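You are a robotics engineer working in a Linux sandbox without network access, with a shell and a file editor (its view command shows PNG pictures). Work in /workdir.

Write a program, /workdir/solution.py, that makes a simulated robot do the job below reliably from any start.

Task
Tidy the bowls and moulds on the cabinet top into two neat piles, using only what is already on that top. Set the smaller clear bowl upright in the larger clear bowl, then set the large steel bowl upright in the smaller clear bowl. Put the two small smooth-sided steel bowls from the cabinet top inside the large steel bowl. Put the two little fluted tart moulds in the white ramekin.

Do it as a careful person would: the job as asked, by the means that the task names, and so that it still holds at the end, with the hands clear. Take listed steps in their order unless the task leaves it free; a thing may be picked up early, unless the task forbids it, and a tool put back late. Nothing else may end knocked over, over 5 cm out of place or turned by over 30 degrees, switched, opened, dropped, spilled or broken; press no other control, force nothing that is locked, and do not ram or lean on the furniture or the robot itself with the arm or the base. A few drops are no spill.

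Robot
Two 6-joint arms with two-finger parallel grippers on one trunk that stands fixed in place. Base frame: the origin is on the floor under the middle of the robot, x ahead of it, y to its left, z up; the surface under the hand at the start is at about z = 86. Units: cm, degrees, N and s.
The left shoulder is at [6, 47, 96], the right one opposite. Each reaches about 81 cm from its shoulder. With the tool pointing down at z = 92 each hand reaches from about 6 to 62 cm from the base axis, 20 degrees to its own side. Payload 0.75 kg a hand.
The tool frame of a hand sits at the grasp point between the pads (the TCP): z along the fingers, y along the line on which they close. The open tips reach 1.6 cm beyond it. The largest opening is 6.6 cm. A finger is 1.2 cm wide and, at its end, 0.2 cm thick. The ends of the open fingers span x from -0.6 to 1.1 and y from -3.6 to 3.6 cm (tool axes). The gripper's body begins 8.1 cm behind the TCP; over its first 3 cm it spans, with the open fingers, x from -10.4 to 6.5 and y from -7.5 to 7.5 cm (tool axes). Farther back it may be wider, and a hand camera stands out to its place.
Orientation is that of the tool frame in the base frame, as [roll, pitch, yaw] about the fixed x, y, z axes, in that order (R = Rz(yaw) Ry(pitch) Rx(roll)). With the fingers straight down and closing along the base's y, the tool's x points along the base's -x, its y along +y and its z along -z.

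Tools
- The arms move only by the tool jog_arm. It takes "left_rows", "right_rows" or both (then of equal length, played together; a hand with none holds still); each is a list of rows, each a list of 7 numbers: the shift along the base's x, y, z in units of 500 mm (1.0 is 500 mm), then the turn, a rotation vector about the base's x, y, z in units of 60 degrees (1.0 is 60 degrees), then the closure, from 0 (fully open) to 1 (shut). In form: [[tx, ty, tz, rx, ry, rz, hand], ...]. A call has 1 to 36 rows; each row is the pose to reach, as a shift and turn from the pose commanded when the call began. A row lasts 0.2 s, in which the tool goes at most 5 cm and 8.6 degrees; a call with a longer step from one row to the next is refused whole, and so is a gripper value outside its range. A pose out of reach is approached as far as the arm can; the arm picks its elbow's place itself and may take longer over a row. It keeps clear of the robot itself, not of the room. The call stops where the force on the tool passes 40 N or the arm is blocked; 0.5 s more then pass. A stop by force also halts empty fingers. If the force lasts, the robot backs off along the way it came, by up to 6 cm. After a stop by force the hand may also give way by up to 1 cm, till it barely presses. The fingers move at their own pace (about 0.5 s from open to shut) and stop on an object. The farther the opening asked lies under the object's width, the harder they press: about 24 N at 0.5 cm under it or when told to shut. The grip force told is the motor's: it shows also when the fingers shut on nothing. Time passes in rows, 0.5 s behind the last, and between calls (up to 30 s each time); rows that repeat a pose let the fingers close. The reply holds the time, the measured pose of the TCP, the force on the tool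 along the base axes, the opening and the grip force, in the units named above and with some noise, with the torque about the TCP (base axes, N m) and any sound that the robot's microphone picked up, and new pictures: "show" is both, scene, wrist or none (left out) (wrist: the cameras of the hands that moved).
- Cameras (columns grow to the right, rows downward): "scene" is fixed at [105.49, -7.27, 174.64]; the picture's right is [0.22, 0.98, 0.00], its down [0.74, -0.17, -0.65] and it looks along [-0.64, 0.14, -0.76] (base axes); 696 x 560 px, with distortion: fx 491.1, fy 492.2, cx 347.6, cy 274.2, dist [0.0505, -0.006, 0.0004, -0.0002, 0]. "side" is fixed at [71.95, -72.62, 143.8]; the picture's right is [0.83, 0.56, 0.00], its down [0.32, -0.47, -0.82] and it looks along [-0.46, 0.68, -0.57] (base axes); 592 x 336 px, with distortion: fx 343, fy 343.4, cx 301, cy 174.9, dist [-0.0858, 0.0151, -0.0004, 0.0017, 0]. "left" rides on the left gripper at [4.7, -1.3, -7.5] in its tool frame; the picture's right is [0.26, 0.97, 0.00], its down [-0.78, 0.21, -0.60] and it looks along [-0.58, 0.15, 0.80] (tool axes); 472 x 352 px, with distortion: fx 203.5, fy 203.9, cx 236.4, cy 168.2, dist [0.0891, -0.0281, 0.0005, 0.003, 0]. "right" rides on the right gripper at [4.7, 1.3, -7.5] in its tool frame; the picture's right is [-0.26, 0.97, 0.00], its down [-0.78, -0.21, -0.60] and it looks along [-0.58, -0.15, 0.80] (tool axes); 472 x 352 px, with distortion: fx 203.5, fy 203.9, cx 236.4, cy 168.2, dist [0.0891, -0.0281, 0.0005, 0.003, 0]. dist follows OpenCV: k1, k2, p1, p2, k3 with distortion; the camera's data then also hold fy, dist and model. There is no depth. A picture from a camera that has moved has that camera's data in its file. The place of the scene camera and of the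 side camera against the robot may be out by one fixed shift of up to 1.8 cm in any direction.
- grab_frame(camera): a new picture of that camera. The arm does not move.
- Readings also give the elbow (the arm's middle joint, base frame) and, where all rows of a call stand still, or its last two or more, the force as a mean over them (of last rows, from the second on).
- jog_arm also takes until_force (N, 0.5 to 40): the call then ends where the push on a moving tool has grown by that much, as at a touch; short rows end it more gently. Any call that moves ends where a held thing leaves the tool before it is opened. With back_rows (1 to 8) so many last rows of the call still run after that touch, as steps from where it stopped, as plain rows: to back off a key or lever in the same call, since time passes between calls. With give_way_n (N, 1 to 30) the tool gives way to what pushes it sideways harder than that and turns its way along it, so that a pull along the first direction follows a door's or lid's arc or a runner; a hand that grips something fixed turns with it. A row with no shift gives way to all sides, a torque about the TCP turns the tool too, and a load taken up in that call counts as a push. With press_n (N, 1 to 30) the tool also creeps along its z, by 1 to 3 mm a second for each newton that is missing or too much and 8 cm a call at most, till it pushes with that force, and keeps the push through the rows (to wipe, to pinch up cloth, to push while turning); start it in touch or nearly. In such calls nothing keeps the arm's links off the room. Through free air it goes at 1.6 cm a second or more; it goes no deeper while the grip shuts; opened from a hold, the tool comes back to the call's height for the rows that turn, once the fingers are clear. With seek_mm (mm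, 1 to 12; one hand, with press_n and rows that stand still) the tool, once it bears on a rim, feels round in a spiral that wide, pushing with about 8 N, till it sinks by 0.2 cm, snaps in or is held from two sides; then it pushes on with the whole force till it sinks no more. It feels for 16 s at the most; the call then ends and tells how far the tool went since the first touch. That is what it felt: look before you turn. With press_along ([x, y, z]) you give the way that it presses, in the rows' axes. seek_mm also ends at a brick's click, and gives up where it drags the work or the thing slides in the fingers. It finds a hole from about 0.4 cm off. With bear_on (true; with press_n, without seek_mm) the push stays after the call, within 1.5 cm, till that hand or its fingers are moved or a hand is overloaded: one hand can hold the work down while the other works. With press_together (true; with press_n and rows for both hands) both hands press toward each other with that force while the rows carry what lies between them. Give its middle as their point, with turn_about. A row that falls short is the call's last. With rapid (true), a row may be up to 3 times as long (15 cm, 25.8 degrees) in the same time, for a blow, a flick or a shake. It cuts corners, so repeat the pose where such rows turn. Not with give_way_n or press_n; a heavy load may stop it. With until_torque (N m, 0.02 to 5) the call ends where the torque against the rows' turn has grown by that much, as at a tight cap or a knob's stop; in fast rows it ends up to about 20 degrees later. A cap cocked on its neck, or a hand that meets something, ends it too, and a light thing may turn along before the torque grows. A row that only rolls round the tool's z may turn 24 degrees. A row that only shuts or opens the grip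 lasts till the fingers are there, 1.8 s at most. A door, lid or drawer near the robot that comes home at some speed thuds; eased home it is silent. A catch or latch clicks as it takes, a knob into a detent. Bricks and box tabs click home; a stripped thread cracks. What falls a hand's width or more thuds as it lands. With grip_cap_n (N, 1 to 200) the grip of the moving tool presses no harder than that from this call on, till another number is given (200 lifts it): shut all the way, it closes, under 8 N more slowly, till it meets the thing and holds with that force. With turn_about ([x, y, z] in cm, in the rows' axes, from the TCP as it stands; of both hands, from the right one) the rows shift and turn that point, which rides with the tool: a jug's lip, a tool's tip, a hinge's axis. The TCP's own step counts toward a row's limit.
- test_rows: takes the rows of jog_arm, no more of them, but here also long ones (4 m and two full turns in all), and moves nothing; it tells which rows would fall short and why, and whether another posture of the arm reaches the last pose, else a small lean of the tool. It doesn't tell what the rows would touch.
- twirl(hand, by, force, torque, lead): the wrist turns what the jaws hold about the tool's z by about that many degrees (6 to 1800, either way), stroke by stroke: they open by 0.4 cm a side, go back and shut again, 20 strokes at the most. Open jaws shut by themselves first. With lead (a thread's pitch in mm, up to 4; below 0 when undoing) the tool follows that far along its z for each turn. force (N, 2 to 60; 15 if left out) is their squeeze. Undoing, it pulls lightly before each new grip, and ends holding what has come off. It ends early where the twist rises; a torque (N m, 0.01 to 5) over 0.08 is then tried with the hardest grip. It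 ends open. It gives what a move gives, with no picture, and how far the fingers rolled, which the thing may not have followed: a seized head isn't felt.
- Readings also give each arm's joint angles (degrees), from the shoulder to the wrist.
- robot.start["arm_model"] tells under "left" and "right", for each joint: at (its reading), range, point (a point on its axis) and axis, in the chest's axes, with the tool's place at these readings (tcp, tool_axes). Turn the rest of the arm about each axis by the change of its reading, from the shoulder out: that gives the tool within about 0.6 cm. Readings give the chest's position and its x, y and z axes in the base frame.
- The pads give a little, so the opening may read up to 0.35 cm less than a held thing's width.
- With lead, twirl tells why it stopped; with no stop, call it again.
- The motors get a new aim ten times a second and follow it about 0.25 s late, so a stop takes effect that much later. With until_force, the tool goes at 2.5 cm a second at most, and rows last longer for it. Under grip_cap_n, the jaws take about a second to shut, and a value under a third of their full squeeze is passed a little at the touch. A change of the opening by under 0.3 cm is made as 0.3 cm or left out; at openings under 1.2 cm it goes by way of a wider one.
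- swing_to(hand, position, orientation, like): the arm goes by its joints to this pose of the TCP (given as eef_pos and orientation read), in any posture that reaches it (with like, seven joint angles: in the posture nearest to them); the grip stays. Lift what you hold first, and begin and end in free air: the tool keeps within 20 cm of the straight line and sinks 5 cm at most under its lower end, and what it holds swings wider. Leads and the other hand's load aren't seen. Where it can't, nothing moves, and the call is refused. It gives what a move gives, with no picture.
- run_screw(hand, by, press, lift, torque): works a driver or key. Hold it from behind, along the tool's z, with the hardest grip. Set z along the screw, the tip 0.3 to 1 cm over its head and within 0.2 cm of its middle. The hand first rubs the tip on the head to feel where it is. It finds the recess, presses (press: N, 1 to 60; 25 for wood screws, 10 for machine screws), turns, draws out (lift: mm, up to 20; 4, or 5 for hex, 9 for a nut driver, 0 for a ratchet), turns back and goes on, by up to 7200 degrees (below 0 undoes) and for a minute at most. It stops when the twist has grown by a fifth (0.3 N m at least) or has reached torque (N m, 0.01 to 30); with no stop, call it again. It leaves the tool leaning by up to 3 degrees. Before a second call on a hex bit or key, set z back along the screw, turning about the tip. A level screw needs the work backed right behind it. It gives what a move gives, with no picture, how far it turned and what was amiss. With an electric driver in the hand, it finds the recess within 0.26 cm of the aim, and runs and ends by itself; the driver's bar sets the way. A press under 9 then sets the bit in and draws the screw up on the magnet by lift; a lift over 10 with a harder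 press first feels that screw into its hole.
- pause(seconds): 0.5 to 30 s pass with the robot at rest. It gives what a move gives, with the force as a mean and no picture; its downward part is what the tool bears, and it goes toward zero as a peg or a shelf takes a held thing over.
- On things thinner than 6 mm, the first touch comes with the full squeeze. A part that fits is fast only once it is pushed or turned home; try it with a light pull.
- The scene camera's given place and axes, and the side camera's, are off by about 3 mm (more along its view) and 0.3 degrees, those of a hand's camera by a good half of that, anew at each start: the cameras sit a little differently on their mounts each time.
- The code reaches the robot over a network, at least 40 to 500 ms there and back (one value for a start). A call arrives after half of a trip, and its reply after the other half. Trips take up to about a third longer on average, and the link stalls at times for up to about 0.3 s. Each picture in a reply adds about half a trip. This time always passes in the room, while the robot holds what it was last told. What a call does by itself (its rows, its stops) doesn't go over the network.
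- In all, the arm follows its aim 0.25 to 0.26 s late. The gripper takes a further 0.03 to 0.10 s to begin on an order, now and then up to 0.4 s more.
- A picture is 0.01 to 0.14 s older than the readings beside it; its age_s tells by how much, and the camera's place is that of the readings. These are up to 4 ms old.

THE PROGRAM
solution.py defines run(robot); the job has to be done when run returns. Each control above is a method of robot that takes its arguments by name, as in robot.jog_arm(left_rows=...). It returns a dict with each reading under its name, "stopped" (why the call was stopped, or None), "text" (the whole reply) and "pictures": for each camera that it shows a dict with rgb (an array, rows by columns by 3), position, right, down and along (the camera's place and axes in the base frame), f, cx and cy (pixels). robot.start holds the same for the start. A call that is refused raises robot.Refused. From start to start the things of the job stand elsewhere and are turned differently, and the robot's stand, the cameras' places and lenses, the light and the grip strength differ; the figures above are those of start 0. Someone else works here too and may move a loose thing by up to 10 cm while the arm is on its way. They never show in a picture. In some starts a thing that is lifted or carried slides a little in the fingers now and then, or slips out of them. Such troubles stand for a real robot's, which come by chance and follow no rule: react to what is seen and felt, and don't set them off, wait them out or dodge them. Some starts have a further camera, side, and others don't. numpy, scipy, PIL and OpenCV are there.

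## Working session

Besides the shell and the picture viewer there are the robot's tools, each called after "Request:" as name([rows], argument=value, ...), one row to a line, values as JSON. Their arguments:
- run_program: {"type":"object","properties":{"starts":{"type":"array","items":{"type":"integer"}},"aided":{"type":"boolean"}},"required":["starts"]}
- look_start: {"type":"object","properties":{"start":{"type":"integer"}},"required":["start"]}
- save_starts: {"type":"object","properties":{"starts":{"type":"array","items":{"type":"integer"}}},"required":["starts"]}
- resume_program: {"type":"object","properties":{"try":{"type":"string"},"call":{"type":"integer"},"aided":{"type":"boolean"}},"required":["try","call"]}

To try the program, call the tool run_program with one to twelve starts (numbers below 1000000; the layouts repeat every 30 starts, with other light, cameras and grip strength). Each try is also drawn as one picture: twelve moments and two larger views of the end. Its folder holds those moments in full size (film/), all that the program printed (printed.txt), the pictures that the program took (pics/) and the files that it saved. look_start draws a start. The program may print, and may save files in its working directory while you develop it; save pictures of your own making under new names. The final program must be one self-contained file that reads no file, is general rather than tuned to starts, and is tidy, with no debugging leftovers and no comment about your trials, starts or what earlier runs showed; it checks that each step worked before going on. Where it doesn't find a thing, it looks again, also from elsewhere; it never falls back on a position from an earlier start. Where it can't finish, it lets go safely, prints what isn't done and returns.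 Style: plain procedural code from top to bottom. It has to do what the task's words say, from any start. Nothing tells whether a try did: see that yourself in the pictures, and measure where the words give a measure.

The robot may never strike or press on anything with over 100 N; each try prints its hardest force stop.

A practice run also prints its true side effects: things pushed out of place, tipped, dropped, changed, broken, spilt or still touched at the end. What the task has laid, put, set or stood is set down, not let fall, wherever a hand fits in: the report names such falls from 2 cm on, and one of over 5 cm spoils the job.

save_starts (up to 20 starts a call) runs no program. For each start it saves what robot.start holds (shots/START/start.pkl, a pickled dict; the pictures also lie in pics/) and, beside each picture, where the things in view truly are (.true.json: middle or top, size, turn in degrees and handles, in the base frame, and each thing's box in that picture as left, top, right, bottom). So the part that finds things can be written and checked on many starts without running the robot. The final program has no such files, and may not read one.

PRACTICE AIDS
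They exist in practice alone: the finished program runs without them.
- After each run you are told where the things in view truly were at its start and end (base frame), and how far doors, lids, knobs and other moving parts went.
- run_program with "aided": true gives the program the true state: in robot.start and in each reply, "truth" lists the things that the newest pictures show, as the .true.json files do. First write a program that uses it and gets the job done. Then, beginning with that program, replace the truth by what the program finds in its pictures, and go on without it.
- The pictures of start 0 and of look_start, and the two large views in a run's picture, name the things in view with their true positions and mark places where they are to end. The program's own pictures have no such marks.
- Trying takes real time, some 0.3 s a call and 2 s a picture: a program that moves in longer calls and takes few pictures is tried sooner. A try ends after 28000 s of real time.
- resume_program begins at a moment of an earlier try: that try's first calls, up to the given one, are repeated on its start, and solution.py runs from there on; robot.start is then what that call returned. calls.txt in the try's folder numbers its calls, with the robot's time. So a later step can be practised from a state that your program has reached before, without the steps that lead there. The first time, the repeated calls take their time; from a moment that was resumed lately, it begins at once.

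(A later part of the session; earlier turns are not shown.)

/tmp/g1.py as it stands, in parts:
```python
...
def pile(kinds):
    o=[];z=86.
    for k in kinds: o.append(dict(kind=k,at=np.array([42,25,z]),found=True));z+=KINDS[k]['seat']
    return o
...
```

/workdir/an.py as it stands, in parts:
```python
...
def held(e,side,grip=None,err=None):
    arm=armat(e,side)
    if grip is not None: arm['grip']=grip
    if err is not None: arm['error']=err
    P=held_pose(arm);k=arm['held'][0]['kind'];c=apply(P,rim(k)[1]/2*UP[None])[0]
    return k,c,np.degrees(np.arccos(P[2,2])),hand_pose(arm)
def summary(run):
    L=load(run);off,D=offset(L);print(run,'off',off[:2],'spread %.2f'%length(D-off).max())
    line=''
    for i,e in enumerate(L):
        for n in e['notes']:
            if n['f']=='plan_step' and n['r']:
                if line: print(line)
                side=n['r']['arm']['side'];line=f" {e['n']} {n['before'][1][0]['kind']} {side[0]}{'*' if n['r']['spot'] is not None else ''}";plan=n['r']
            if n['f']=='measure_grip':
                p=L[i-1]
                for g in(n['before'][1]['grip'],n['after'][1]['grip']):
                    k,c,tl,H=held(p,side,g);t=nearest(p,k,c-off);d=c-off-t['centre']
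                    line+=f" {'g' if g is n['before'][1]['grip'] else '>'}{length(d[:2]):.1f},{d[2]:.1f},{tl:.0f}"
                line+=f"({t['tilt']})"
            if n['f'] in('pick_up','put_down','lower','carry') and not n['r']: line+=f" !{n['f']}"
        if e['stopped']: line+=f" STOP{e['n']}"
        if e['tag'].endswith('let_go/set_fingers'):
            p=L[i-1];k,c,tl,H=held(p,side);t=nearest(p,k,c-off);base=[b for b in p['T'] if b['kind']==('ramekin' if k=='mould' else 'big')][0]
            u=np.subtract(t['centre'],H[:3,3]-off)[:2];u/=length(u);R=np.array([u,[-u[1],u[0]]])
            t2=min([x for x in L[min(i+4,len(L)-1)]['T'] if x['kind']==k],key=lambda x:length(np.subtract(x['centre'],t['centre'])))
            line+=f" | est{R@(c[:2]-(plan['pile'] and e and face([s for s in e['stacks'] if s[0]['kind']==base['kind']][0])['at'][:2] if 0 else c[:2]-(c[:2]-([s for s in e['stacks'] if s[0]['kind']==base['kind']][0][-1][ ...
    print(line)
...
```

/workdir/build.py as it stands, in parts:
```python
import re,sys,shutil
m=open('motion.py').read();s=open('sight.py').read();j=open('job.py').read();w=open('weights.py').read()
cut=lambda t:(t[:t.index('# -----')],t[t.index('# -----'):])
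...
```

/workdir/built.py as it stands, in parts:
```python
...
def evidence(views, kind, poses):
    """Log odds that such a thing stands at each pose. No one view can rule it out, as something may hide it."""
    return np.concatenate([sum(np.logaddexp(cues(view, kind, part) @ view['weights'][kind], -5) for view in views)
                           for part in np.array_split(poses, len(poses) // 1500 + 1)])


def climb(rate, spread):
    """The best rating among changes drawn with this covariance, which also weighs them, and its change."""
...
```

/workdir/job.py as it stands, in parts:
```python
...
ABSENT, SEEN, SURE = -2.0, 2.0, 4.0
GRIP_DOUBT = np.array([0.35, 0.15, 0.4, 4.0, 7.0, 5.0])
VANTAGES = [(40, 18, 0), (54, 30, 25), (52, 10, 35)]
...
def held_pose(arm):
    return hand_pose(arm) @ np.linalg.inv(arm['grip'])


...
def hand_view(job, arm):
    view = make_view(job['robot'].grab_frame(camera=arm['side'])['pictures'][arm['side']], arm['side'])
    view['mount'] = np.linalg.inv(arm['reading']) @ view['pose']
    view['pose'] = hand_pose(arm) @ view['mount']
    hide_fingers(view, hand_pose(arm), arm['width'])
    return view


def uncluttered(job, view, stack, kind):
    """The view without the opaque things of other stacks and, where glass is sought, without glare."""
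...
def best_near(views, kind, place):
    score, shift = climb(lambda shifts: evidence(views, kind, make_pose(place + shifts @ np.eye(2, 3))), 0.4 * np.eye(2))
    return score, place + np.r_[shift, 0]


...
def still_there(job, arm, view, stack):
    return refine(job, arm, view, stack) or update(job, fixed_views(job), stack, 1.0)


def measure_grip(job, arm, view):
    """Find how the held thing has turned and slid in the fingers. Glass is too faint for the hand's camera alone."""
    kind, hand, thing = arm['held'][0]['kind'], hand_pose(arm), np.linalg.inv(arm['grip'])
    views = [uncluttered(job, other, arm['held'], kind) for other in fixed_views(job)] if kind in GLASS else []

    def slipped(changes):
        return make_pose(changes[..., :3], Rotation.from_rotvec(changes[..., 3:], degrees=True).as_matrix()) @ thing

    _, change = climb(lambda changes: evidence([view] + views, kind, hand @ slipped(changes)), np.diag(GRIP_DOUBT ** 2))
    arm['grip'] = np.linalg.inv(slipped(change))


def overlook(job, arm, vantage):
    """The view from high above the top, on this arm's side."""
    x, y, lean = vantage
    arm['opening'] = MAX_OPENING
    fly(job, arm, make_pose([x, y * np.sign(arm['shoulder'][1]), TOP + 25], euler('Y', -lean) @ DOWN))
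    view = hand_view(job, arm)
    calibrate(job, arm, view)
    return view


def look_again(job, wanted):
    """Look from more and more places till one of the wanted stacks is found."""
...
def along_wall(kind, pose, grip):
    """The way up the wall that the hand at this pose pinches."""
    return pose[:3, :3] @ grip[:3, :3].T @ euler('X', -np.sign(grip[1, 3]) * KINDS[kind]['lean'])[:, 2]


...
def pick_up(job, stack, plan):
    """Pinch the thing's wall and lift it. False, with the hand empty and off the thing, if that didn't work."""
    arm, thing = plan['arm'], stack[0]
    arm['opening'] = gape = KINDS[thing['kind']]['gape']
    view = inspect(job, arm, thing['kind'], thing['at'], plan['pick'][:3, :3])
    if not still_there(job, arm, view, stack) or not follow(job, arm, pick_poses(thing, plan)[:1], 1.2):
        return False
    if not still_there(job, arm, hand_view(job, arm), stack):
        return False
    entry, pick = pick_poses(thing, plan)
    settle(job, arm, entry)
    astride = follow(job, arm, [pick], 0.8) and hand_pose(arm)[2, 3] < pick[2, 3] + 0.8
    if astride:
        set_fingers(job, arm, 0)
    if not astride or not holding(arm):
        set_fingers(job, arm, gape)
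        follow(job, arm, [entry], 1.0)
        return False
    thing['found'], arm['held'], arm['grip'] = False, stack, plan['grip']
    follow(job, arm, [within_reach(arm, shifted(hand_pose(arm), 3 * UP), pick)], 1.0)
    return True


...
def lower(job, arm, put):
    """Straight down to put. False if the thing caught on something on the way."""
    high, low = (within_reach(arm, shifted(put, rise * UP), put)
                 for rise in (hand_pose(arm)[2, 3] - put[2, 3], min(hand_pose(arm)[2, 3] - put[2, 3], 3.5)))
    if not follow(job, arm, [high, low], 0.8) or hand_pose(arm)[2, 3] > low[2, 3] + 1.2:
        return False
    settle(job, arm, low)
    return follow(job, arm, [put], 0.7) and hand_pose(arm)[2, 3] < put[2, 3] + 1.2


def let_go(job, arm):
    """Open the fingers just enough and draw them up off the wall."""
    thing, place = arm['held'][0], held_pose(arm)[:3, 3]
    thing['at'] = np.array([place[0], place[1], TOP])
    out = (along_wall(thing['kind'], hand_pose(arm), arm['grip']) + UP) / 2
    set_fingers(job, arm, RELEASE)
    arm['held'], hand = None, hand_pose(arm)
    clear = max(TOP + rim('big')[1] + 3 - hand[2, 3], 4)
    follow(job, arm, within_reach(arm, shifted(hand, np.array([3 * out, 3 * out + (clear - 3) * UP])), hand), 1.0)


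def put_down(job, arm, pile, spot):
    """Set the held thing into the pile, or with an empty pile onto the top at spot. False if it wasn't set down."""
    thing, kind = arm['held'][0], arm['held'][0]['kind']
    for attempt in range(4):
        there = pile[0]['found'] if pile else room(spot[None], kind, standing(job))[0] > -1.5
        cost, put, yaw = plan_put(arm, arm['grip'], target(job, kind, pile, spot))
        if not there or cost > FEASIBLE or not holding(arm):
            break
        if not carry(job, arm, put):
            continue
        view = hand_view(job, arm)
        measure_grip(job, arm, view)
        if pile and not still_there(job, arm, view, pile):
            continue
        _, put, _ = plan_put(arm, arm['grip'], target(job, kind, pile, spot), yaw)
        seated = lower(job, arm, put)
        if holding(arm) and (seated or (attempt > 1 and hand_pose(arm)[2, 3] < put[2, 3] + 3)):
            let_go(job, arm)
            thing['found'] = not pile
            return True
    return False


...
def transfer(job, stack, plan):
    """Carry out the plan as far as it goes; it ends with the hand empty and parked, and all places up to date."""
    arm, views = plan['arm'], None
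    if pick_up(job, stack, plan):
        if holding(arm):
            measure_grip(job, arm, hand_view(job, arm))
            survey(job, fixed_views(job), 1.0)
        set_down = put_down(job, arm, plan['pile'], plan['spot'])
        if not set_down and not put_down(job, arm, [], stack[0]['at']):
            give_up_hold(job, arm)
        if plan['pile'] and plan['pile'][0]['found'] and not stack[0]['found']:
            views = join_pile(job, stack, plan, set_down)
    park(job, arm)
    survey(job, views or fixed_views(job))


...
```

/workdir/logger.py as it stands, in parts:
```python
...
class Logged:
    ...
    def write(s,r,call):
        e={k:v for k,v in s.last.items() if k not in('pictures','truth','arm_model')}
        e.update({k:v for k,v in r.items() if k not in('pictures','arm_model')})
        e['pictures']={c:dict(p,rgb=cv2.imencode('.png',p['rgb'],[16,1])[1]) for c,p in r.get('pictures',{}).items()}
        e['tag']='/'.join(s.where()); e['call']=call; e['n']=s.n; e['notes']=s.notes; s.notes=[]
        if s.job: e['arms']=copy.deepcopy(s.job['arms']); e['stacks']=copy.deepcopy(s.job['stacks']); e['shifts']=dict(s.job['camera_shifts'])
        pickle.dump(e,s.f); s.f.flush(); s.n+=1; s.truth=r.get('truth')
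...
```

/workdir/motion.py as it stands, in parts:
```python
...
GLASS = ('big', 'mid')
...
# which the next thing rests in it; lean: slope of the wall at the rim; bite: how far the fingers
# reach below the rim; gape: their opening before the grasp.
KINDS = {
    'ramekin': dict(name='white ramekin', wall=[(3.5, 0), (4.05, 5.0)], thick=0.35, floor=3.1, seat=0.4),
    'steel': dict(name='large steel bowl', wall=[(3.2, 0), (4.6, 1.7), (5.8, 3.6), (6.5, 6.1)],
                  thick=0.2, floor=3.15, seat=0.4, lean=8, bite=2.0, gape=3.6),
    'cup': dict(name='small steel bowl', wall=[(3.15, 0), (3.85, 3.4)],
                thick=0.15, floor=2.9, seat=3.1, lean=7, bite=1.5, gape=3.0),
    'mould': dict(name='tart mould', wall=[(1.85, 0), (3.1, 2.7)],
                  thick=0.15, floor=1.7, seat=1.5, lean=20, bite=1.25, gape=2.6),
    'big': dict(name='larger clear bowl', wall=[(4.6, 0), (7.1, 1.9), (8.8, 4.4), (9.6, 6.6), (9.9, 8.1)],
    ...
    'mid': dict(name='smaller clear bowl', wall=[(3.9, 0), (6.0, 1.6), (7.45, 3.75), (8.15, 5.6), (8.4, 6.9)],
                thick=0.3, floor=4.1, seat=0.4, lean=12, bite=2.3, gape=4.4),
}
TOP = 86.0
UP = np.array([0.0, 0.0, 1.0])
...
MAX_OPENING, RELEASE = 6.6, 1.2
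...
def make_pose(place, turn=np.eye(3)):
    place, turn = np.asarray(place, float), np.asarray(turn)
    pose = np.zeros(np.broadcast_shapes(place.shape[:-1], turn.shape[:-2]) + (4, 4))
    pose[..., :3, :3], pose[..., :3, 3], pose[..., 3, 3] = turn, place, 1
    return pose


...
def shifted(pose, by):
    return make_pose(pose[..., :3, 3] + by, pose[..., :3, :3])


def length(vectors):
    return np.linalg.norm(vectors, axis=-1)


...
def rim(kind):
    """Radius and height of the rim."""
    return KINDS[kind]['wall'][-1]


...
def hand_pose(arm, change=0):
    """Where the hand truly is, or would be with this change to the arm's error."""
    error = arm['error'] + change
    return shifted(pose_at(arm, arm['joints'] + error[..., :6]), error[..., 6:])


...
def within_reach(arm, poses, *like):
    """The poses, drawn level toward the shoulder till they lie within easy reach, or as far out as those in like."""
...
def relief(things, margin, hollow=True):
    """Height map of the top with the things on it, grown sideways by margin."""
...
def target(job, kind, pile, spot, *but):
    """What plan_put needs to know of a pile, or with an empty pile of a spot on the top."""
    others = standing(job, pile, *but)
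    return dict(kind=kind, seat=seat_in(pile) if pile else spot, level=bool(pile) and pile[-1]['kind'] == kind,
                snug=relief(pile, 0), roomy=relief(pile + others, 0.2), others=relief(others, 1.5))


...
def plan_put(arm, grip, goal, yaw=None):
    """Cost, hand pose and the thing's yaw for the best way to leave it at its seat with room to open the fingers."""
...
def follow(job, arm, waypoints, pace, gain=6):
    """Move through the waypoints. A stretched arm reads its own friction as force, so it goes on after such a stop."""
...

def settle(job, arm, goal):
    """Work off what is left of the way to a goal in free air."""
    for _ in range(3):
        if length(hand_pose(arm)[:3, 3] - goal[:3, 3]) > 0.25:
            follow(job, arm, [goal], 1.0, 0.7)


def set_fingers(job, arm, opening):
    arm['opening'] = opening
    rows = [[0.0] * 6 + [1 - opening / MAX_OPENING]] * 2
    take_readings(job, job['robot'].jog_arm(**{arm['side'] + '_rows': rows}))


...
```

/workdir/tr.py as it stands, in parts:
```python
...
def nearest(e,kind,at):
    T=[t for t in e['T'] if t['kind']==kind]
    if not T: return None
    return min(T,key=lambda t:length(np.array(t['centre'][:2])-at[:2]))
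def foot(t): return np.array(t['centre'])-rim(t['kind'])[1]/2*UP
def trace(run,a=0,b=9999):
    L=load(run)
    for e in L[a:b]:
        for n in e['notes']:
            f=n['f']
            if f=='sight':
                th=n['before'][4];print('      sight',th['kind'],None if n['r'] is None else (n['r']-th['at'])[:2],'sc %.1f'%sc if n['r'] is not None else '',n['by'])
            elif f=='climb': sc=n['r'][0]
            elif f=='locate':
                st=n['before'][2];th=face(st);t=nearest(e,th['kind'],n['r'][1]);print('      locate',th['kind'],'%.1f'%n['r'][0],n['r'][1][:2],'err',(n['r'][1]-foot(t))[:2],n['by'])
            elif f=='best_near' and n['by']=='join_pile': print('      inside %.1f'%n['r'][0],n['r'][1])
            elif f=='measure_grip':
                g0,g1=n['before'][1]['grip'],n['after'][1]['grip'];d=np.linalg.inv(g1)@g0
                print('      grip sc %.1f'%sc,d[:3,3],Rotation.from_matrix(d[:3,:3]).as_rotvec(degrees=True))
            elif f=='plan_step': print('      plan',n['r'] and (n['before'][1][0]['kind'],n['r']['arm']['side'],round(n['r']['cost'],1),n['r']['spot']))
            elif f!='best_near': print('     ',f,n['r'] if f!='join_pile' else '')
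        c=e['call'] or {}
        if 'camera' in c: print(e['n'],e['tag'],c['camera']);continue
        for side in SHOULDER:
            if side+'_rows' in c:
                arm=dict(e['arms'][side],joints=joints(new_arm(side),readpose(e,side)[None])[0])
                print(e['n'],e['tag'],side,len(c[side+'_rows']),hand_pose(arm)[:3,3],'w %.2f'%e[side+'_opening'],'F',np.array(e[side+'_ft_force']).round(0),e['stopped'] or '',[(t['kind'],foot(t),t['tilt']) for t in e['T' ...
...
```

Request:
resume_program(try="007_start36", call=38, aided=true)

```text
start 36: the program ran to its end; ended at 90 s after 17 calls; force stops 0; side effects: none; picture: runs/008_start36/film.png
truly, at the start (base frame, cm): clear bowl middle [53.5, 30.6, 89.4], turned -14.0 degrees; glass bowl top [53.0, 3.0, 86.4], turned 90.0 degrees; issue bowl middle [58.2, -18.4, 89.0], turned -85.0 degrees; glass bowl top [53.5, 30.6, 86.4], turned -14.0 degrees; small steel bowl middle [34.4, 13.7, 87.7], turned -117.0 degrees; store bowl top [58.2, -18.4, 86.4], turned -85.0 degrees; small steel bowl middle [36.0, 38.0, 87.7], turned -39.0 degrees; tart mould middle [32.2, -0.3, 87.4], turned 81.0 degrees; ramekin top [36.3, -11.0, 86.4], turned -79.0 degrees; tart mould middle [44.0, -24.3, 87.4], turned 25.0 degrees; ramekin middle [36.3, -11.2, 88.5], turned -79.0 degrees; clear bowl middle [53.0, 3.0, 90.0], turned 90.0 degrees
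truly, at the end (base frame, cm): clear bowl middle [53.0, 3.2, 89.8], turned -3.0 degrees; glass bowl top [52.8, 3.3, 86.4], turned 84.0 degrees; issue bowl middle [58.2, -18.4, 89.0], turned -85.0 degrees; glass bowl top [53.0, 3.2, 86.8], turned -3.0 degrees; small steel bowl middle [34.4, 13.7, 87.7], turned -117.0 degrees; store bowl top [58.2, -18.4, 86.4], turned -85.0 degrees; small steel bowl middle [36.0, 38.0, 87.7], turned -39.0 degrees; tart mould middle [32.2, -0.3, 87.4], turned 81.0 degrees; ramekin top [36.3, -11.0, 86.4], turned -79.0 degrees; tart mould middle [44.0, -24.3, 87.4], turned 25.0 degrees; clear bowl middle [52.8, 3.3, 90.0], turned 84.0 degrees; ramekin middle [36.3, -11.2, 88.5], turned -79.0 degrees; baking cabinet drawer five middle [44.9, 1.0, 71.1], slid to 0.0 (shut 0.0, open 36.8); tea towel middle [57.1, -49.9, 86.1], its own corners [[74.8, -70.7, 86.1], [71.7, -28.5, 86.1], [40.1, -29.8, 86.1], [43.2, -72.0, 86.2]], 100% lying open; baking cabinet drawer six middle [44.9, 1.0, 53.6], slid to 0.0 (shut 0.0, open 36.8); baking cabinet drawer nine middle [44.9, -41.0, 71.1], slid to 0.0 (shut 0.0, open 36.8)
truly, parts that move: baking cabinet drawer one slides from 0 (shut) to 368 (open) mm: 0 at the start, 0 to 0 on the way, 0 at the end; baking cabinet drawer nine slides from 0 (shut) to 368 (open) mm: 0 at the start, 0 to 0 on the way, 0 at the end; baking cabinet drawer five slides from 0 (shut) to 368 (open) mm: 0 at the start, 0 to 0 on the way, 0 at the end; baking cabinet drawer two slides from 0 (shut) to 368 (open) mm: 0 at the start, 0 to 0 on the way, 0 at the end; baking cabinet drawer six slides from 0 (shut) to 368 (open) mm: 0 at the start, 0 to 0 on the way, 0 at the end
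start [([52.6, 2.8, 90.1], 3), ([52.6, 3.1, 90.1], 1)]
plain [([52.5, 3.1, 93.3], 7), ([52.5, 3.4, 93.2], 3)]
down [([52.8, 2.9, 89.9], 1), ([52.6, 3.2, 90.0], 0)]
inward [([53.6, 2.8, 89.8], 0), ([53.7, 3.0, 90.0], 0)]
down [([53.1, 2.9, 90.4], 7), ([53.1, 3.2, 90.6], 7)]
yaw [([53.0, 3.2, 89.8], 0), ([52.9, 3.5, 90.0], 0)]
down [([53.5, 3.0, 91.5], 26), ([52.6, 3.5, 90.4], 4)]
pitch [([53.0, 3.2, 89.8], 0), ([52.8, 3.3, 90.0], 0)]
```

```bash
cd /workdir && python3 - <<'E'
m=open('motion.py').read()
m=m.replace('''# reach below the rim; gape: their opening before the grasp.''','''# reach below the rim; gape: their opening before the grasp; leeway: their distance from the pile.''')
m=m.replace("lean=8, bite=2.0, gape=3.6)","lean=8, bite=2.0, gape=3.6, leeway=1.0)")
m=m.replace("lean=7, bite=1.5, gape=3.0)","lean=7, bite=1.5, gape=3.0, leeway=0.7)")
m=m.replace("lean=20, bite=1.25, gape=2.6)","lean=20, bite=1.25, gape=2.6, leeway=0.25)")
m=m.replace("lean=12, bite=2.3, gape=4.4)","lean=12, bite=2.3, gape=4.4, leeway=1.0)")
m=m.replace("""                snug=relief(pile, 0), roomy=relief(pile + others, 0.2), others=relief(others, 1.5))""",
"""                snug=relief(pile, 0), others=relief(others, 1.5),
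                roomy=np.maximum(relief(pile, KINDS[kind]['leeway']), relief(others, 0.2)))""")
m=m.replace('''def settle(job, arm, goal):
    """Work off what is left of the way to a goal in free air."""
    for _ in range(3):''','''def settle(job, arm, goal, nudges):
    """Work off what the joints' friction has left of the way to a goal."""
    for _ in range(nudges):''')
open('motion.py','w').write(m)
s=open('job.py').read()
s=s.replace("[0.35, 0.15, 0.4, 4.0, 7.0, 5.0]","[0.35, 0.2, 0.4, 4.0, 7.0, 7.0]")
a=s.index("def measure_grip");b=s.index("def overlook")
s=s[:a]+'''def held_views(job, arm):
    """The hand's view and, as glass is too faint for that alone, the fixed ones if it holds glass."""
    kind = arm['held'][0]['kind']
    return [hand_view(job, arm)] + [uncluttered(job, view, arm['held'], kind)
                                    for view in (fixed_views(job) if kind in GLASS else [])]


def measure_grip(arm, views):
    """Evidence that the thing is in the hand, and the grip after it has turned and slid in the fingers."""
    kind, hand, thing = arm['held'][0]['kind'], hand_pose(arm), np.linalg.inv(arm['grip'])

    def slipped(changes):
        return make_pose(changes[..., :3], Rotation.from_rotvec(changes[..., 3:], degrees=True).as_matrix()) @ thing

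    score, change = climb(lambda changes: evidence(views, kind, hand @ slipped(changes)), np.diag(GRIP_DOUBT ** 2))
    return score, np.linalg.inv(slipped(change))


'''+s[b:]
s=s.replace('''    settle(job, arm, entry)
    astride = follow(job, arm, [pick], 0.8) and hand_pose(arm)[2, 3] < pick[2, 3] + 0.8
    if astride:
''','''    settle(job, arm, entry, 3)
    astride = follow(job, arm, [pick], 0.8) and hand_pose(arm)[2, 3] < pick[2, 3] + 1.2
    if astride:
        settle(job, arm, pick, 1)
''')
s=s.replace("settle(job, arm, low)","settle(job, arm, low, 3)")
a=s.index("def let_go");b=s.index("def put_down")
s=s[:a]+'''def let_go(job, arm, seat):
    """Open the fingers just enough and draw them up off the wall. A finger can wedge between two
    rims; if the thing comes up with it, it is set back and the finger is eased toward its middle."""
    thing, place = arm['held'][0], held_pose(arm)[:3, 3]
    thing['at'] = np.array([place[0], place[1], TOP])
    out = 1.7 * (along_wall(thing['kind'], hand_pose(arm), arm['grip']) + UP)
    set_fingers(job, arm, RELEASE)
    hand = hand_pose(arm)
    inward = (place - hand[:3, 3]) * [1, 1, 0] / length((place - hand[:3, 3])[:2])
    follow(job, arm, [within_reach(arm, shifted(hand, out), hand)], 0.8)
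    for ease in (0.8, 1.4):
        views = held_views(job, arm)
        if measure_grip(arm, views)[0] < max(best_near(views, thing['kind'], seat)[0], 0) + SEEN:
            break
        eased = shifted(hand, np.array([np.zeros(3), ease * inward, ease * inward + 3.4 * UP]))
        follow(job, arm, within_reach(arm, eased, hand), 0.6)
    arm['held'], hand = None, hand_pose(arm)
    follow(job, arm, [within_reach(arm, shifted(hand, max(TOP + rim('big')[1] + 3 - hand[2, 3], 1) * UP), hand)], 1.5)


'''+s[b:]
s=s.replace('''        view = hand_view(job, arm)
        measure_grip(job, arm, view)
        if pile and not still_there(job, arm, view, pile):
            continue
        _, put, _ = plan_put(arm, arm['grip'], target(job, kind, pile, spot), yaw)
''','''        views = held_views(job, arm)
        _, arm['grip'] = measure_grip(arm, views)
        if pile and not still_there(job, arm, views[0], pile):
            continue
        goal = target(job, kind, pile, spot)
        _, put, _ = plan_put(arm, arm['grip'], goal, yaw)
''')
s=s.replace("            let_go(job, arm)\n            thing['found'] = not pile","            let_go(job, arm, goal['seat'])\n            thing['found'] = not pile")
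s=s.replace('''0.8)
    let_go(job, arm)
''','''0.8)
    let_go(job, arm, held_pose(arm)[:3, 3])
''')
s=s.replace("            measure_grip(job, arm, hand_view(job, arm))\n","            _, arm['grip'] = measure_grip(arm, held_views(job, arm))\n")
open('job.py','w').write(s)
a=open('an.py').read()
a=a.replace("""            if n['f']=='measure_grip':
                p=L[i-1]
                for g in(n['before'][1]['grip'],n['after'][1]['grip']):
                    k,c,tl,H=held(p,side,g);t=nearest(p,k,c-off);d=c-off-t['centre']
                    line+=f" {'g' if g is n['before'][1]['grip'] else '>'}{length(d[:2]):.1f},{d[2]:.1f},{tl:.0f}"
                line+=f"({t['tilt']})"
""","""            if n['f']=='measure_grip' and n['by']!='let_go':
                p=L[i-1];g=n['r'][1] if n['r'] else n['after'][1]['grip']
                k,c,tl,H=held(p,side,g);t=nearest(p,k,c-off);d=c-off-t['centre']
                line+=f" g{length(d[:2]):.1f},{d[2]:.1f},{tl:.0f}({t['tilt']})"+(f"s{n['r'][0]:.0f}" if n['r'] else '')
            if n['by']=='let_go': line+=f" {n['f'][0]}{n['r'][0]:.0f}"
            if n['by']=='join_pile' and n['f'] in('best_near','locate'): line+=f" {'in' if n['f'][0]=='b' else 'out'}{n['r'][0]:.0f}"
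""")
open('an.py','w').write(a)
t=open('tr.py').read()
t=t.replace("g0,g1=n['before'][1]['grip'],n['after'][1]['grip']","g0,g1=(n['before'][0]['grip'],n['r'][1]) if n['r'] else (n['before'][1]['grip'],n['after'][1]['grip'])")
t=t.replace("""            elif f=='climb': sc=n['r'][0]""","""            elif f=='climb': sc=n['r'][0]
            elif f=='best_near' and n['by']=='let_go': print('      rest %.1f'%n['r'][0])""")
t=t.replace("th=n['before'][4];print(","th=n['before'][4];(n['r'] is not None or n['by']=='refine') and print(")
open('tr.py','w').write(t)
d=open('data.py').read()
d=d.replace("""    return min(T,key""","""    return min(T,key""")
open('data.py','w').write(d)
E
sed -i "s/return min(T,key=lambda t:length(np.array(t\['centre'\]\[:2\])-at\[:2\]))/return min(T,key=lambda t:length((np.array(t['centre'])-at)*[1,1,.5]))/" tr.py
python3 build.py; export OMP_NUM_THREADS=1 OPENBLAS_NUM_THREADS=1; python3 t_plan.py '[1,4,21,22]'
```

```text
994 lines; longest 122
1 miL3.6/-39 stR1.7/-28 cuR2.3/-28 cuL3.2/40 moR1.9/0 moR1.1/0 1s
4 miL*5.5/0 miR4.5/39 stR2.9/40 cuR5.1/28 cuL*3.7/0 cuR2.7/40 moR1.9/0 moR1.1/0 5s
21 miL*4.0/0 miR3.0/-39 stR2.2/-40 cuR3.3/40 cuL*2.6/0 cuR1.6/40 moR1.8/0 moR1.1/0 3s
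22 miL2.4/-27 stR3.7/40 cuL3.1/-28 cuL1.5/40 moR1.9/0 moR1.1/0 1s
```

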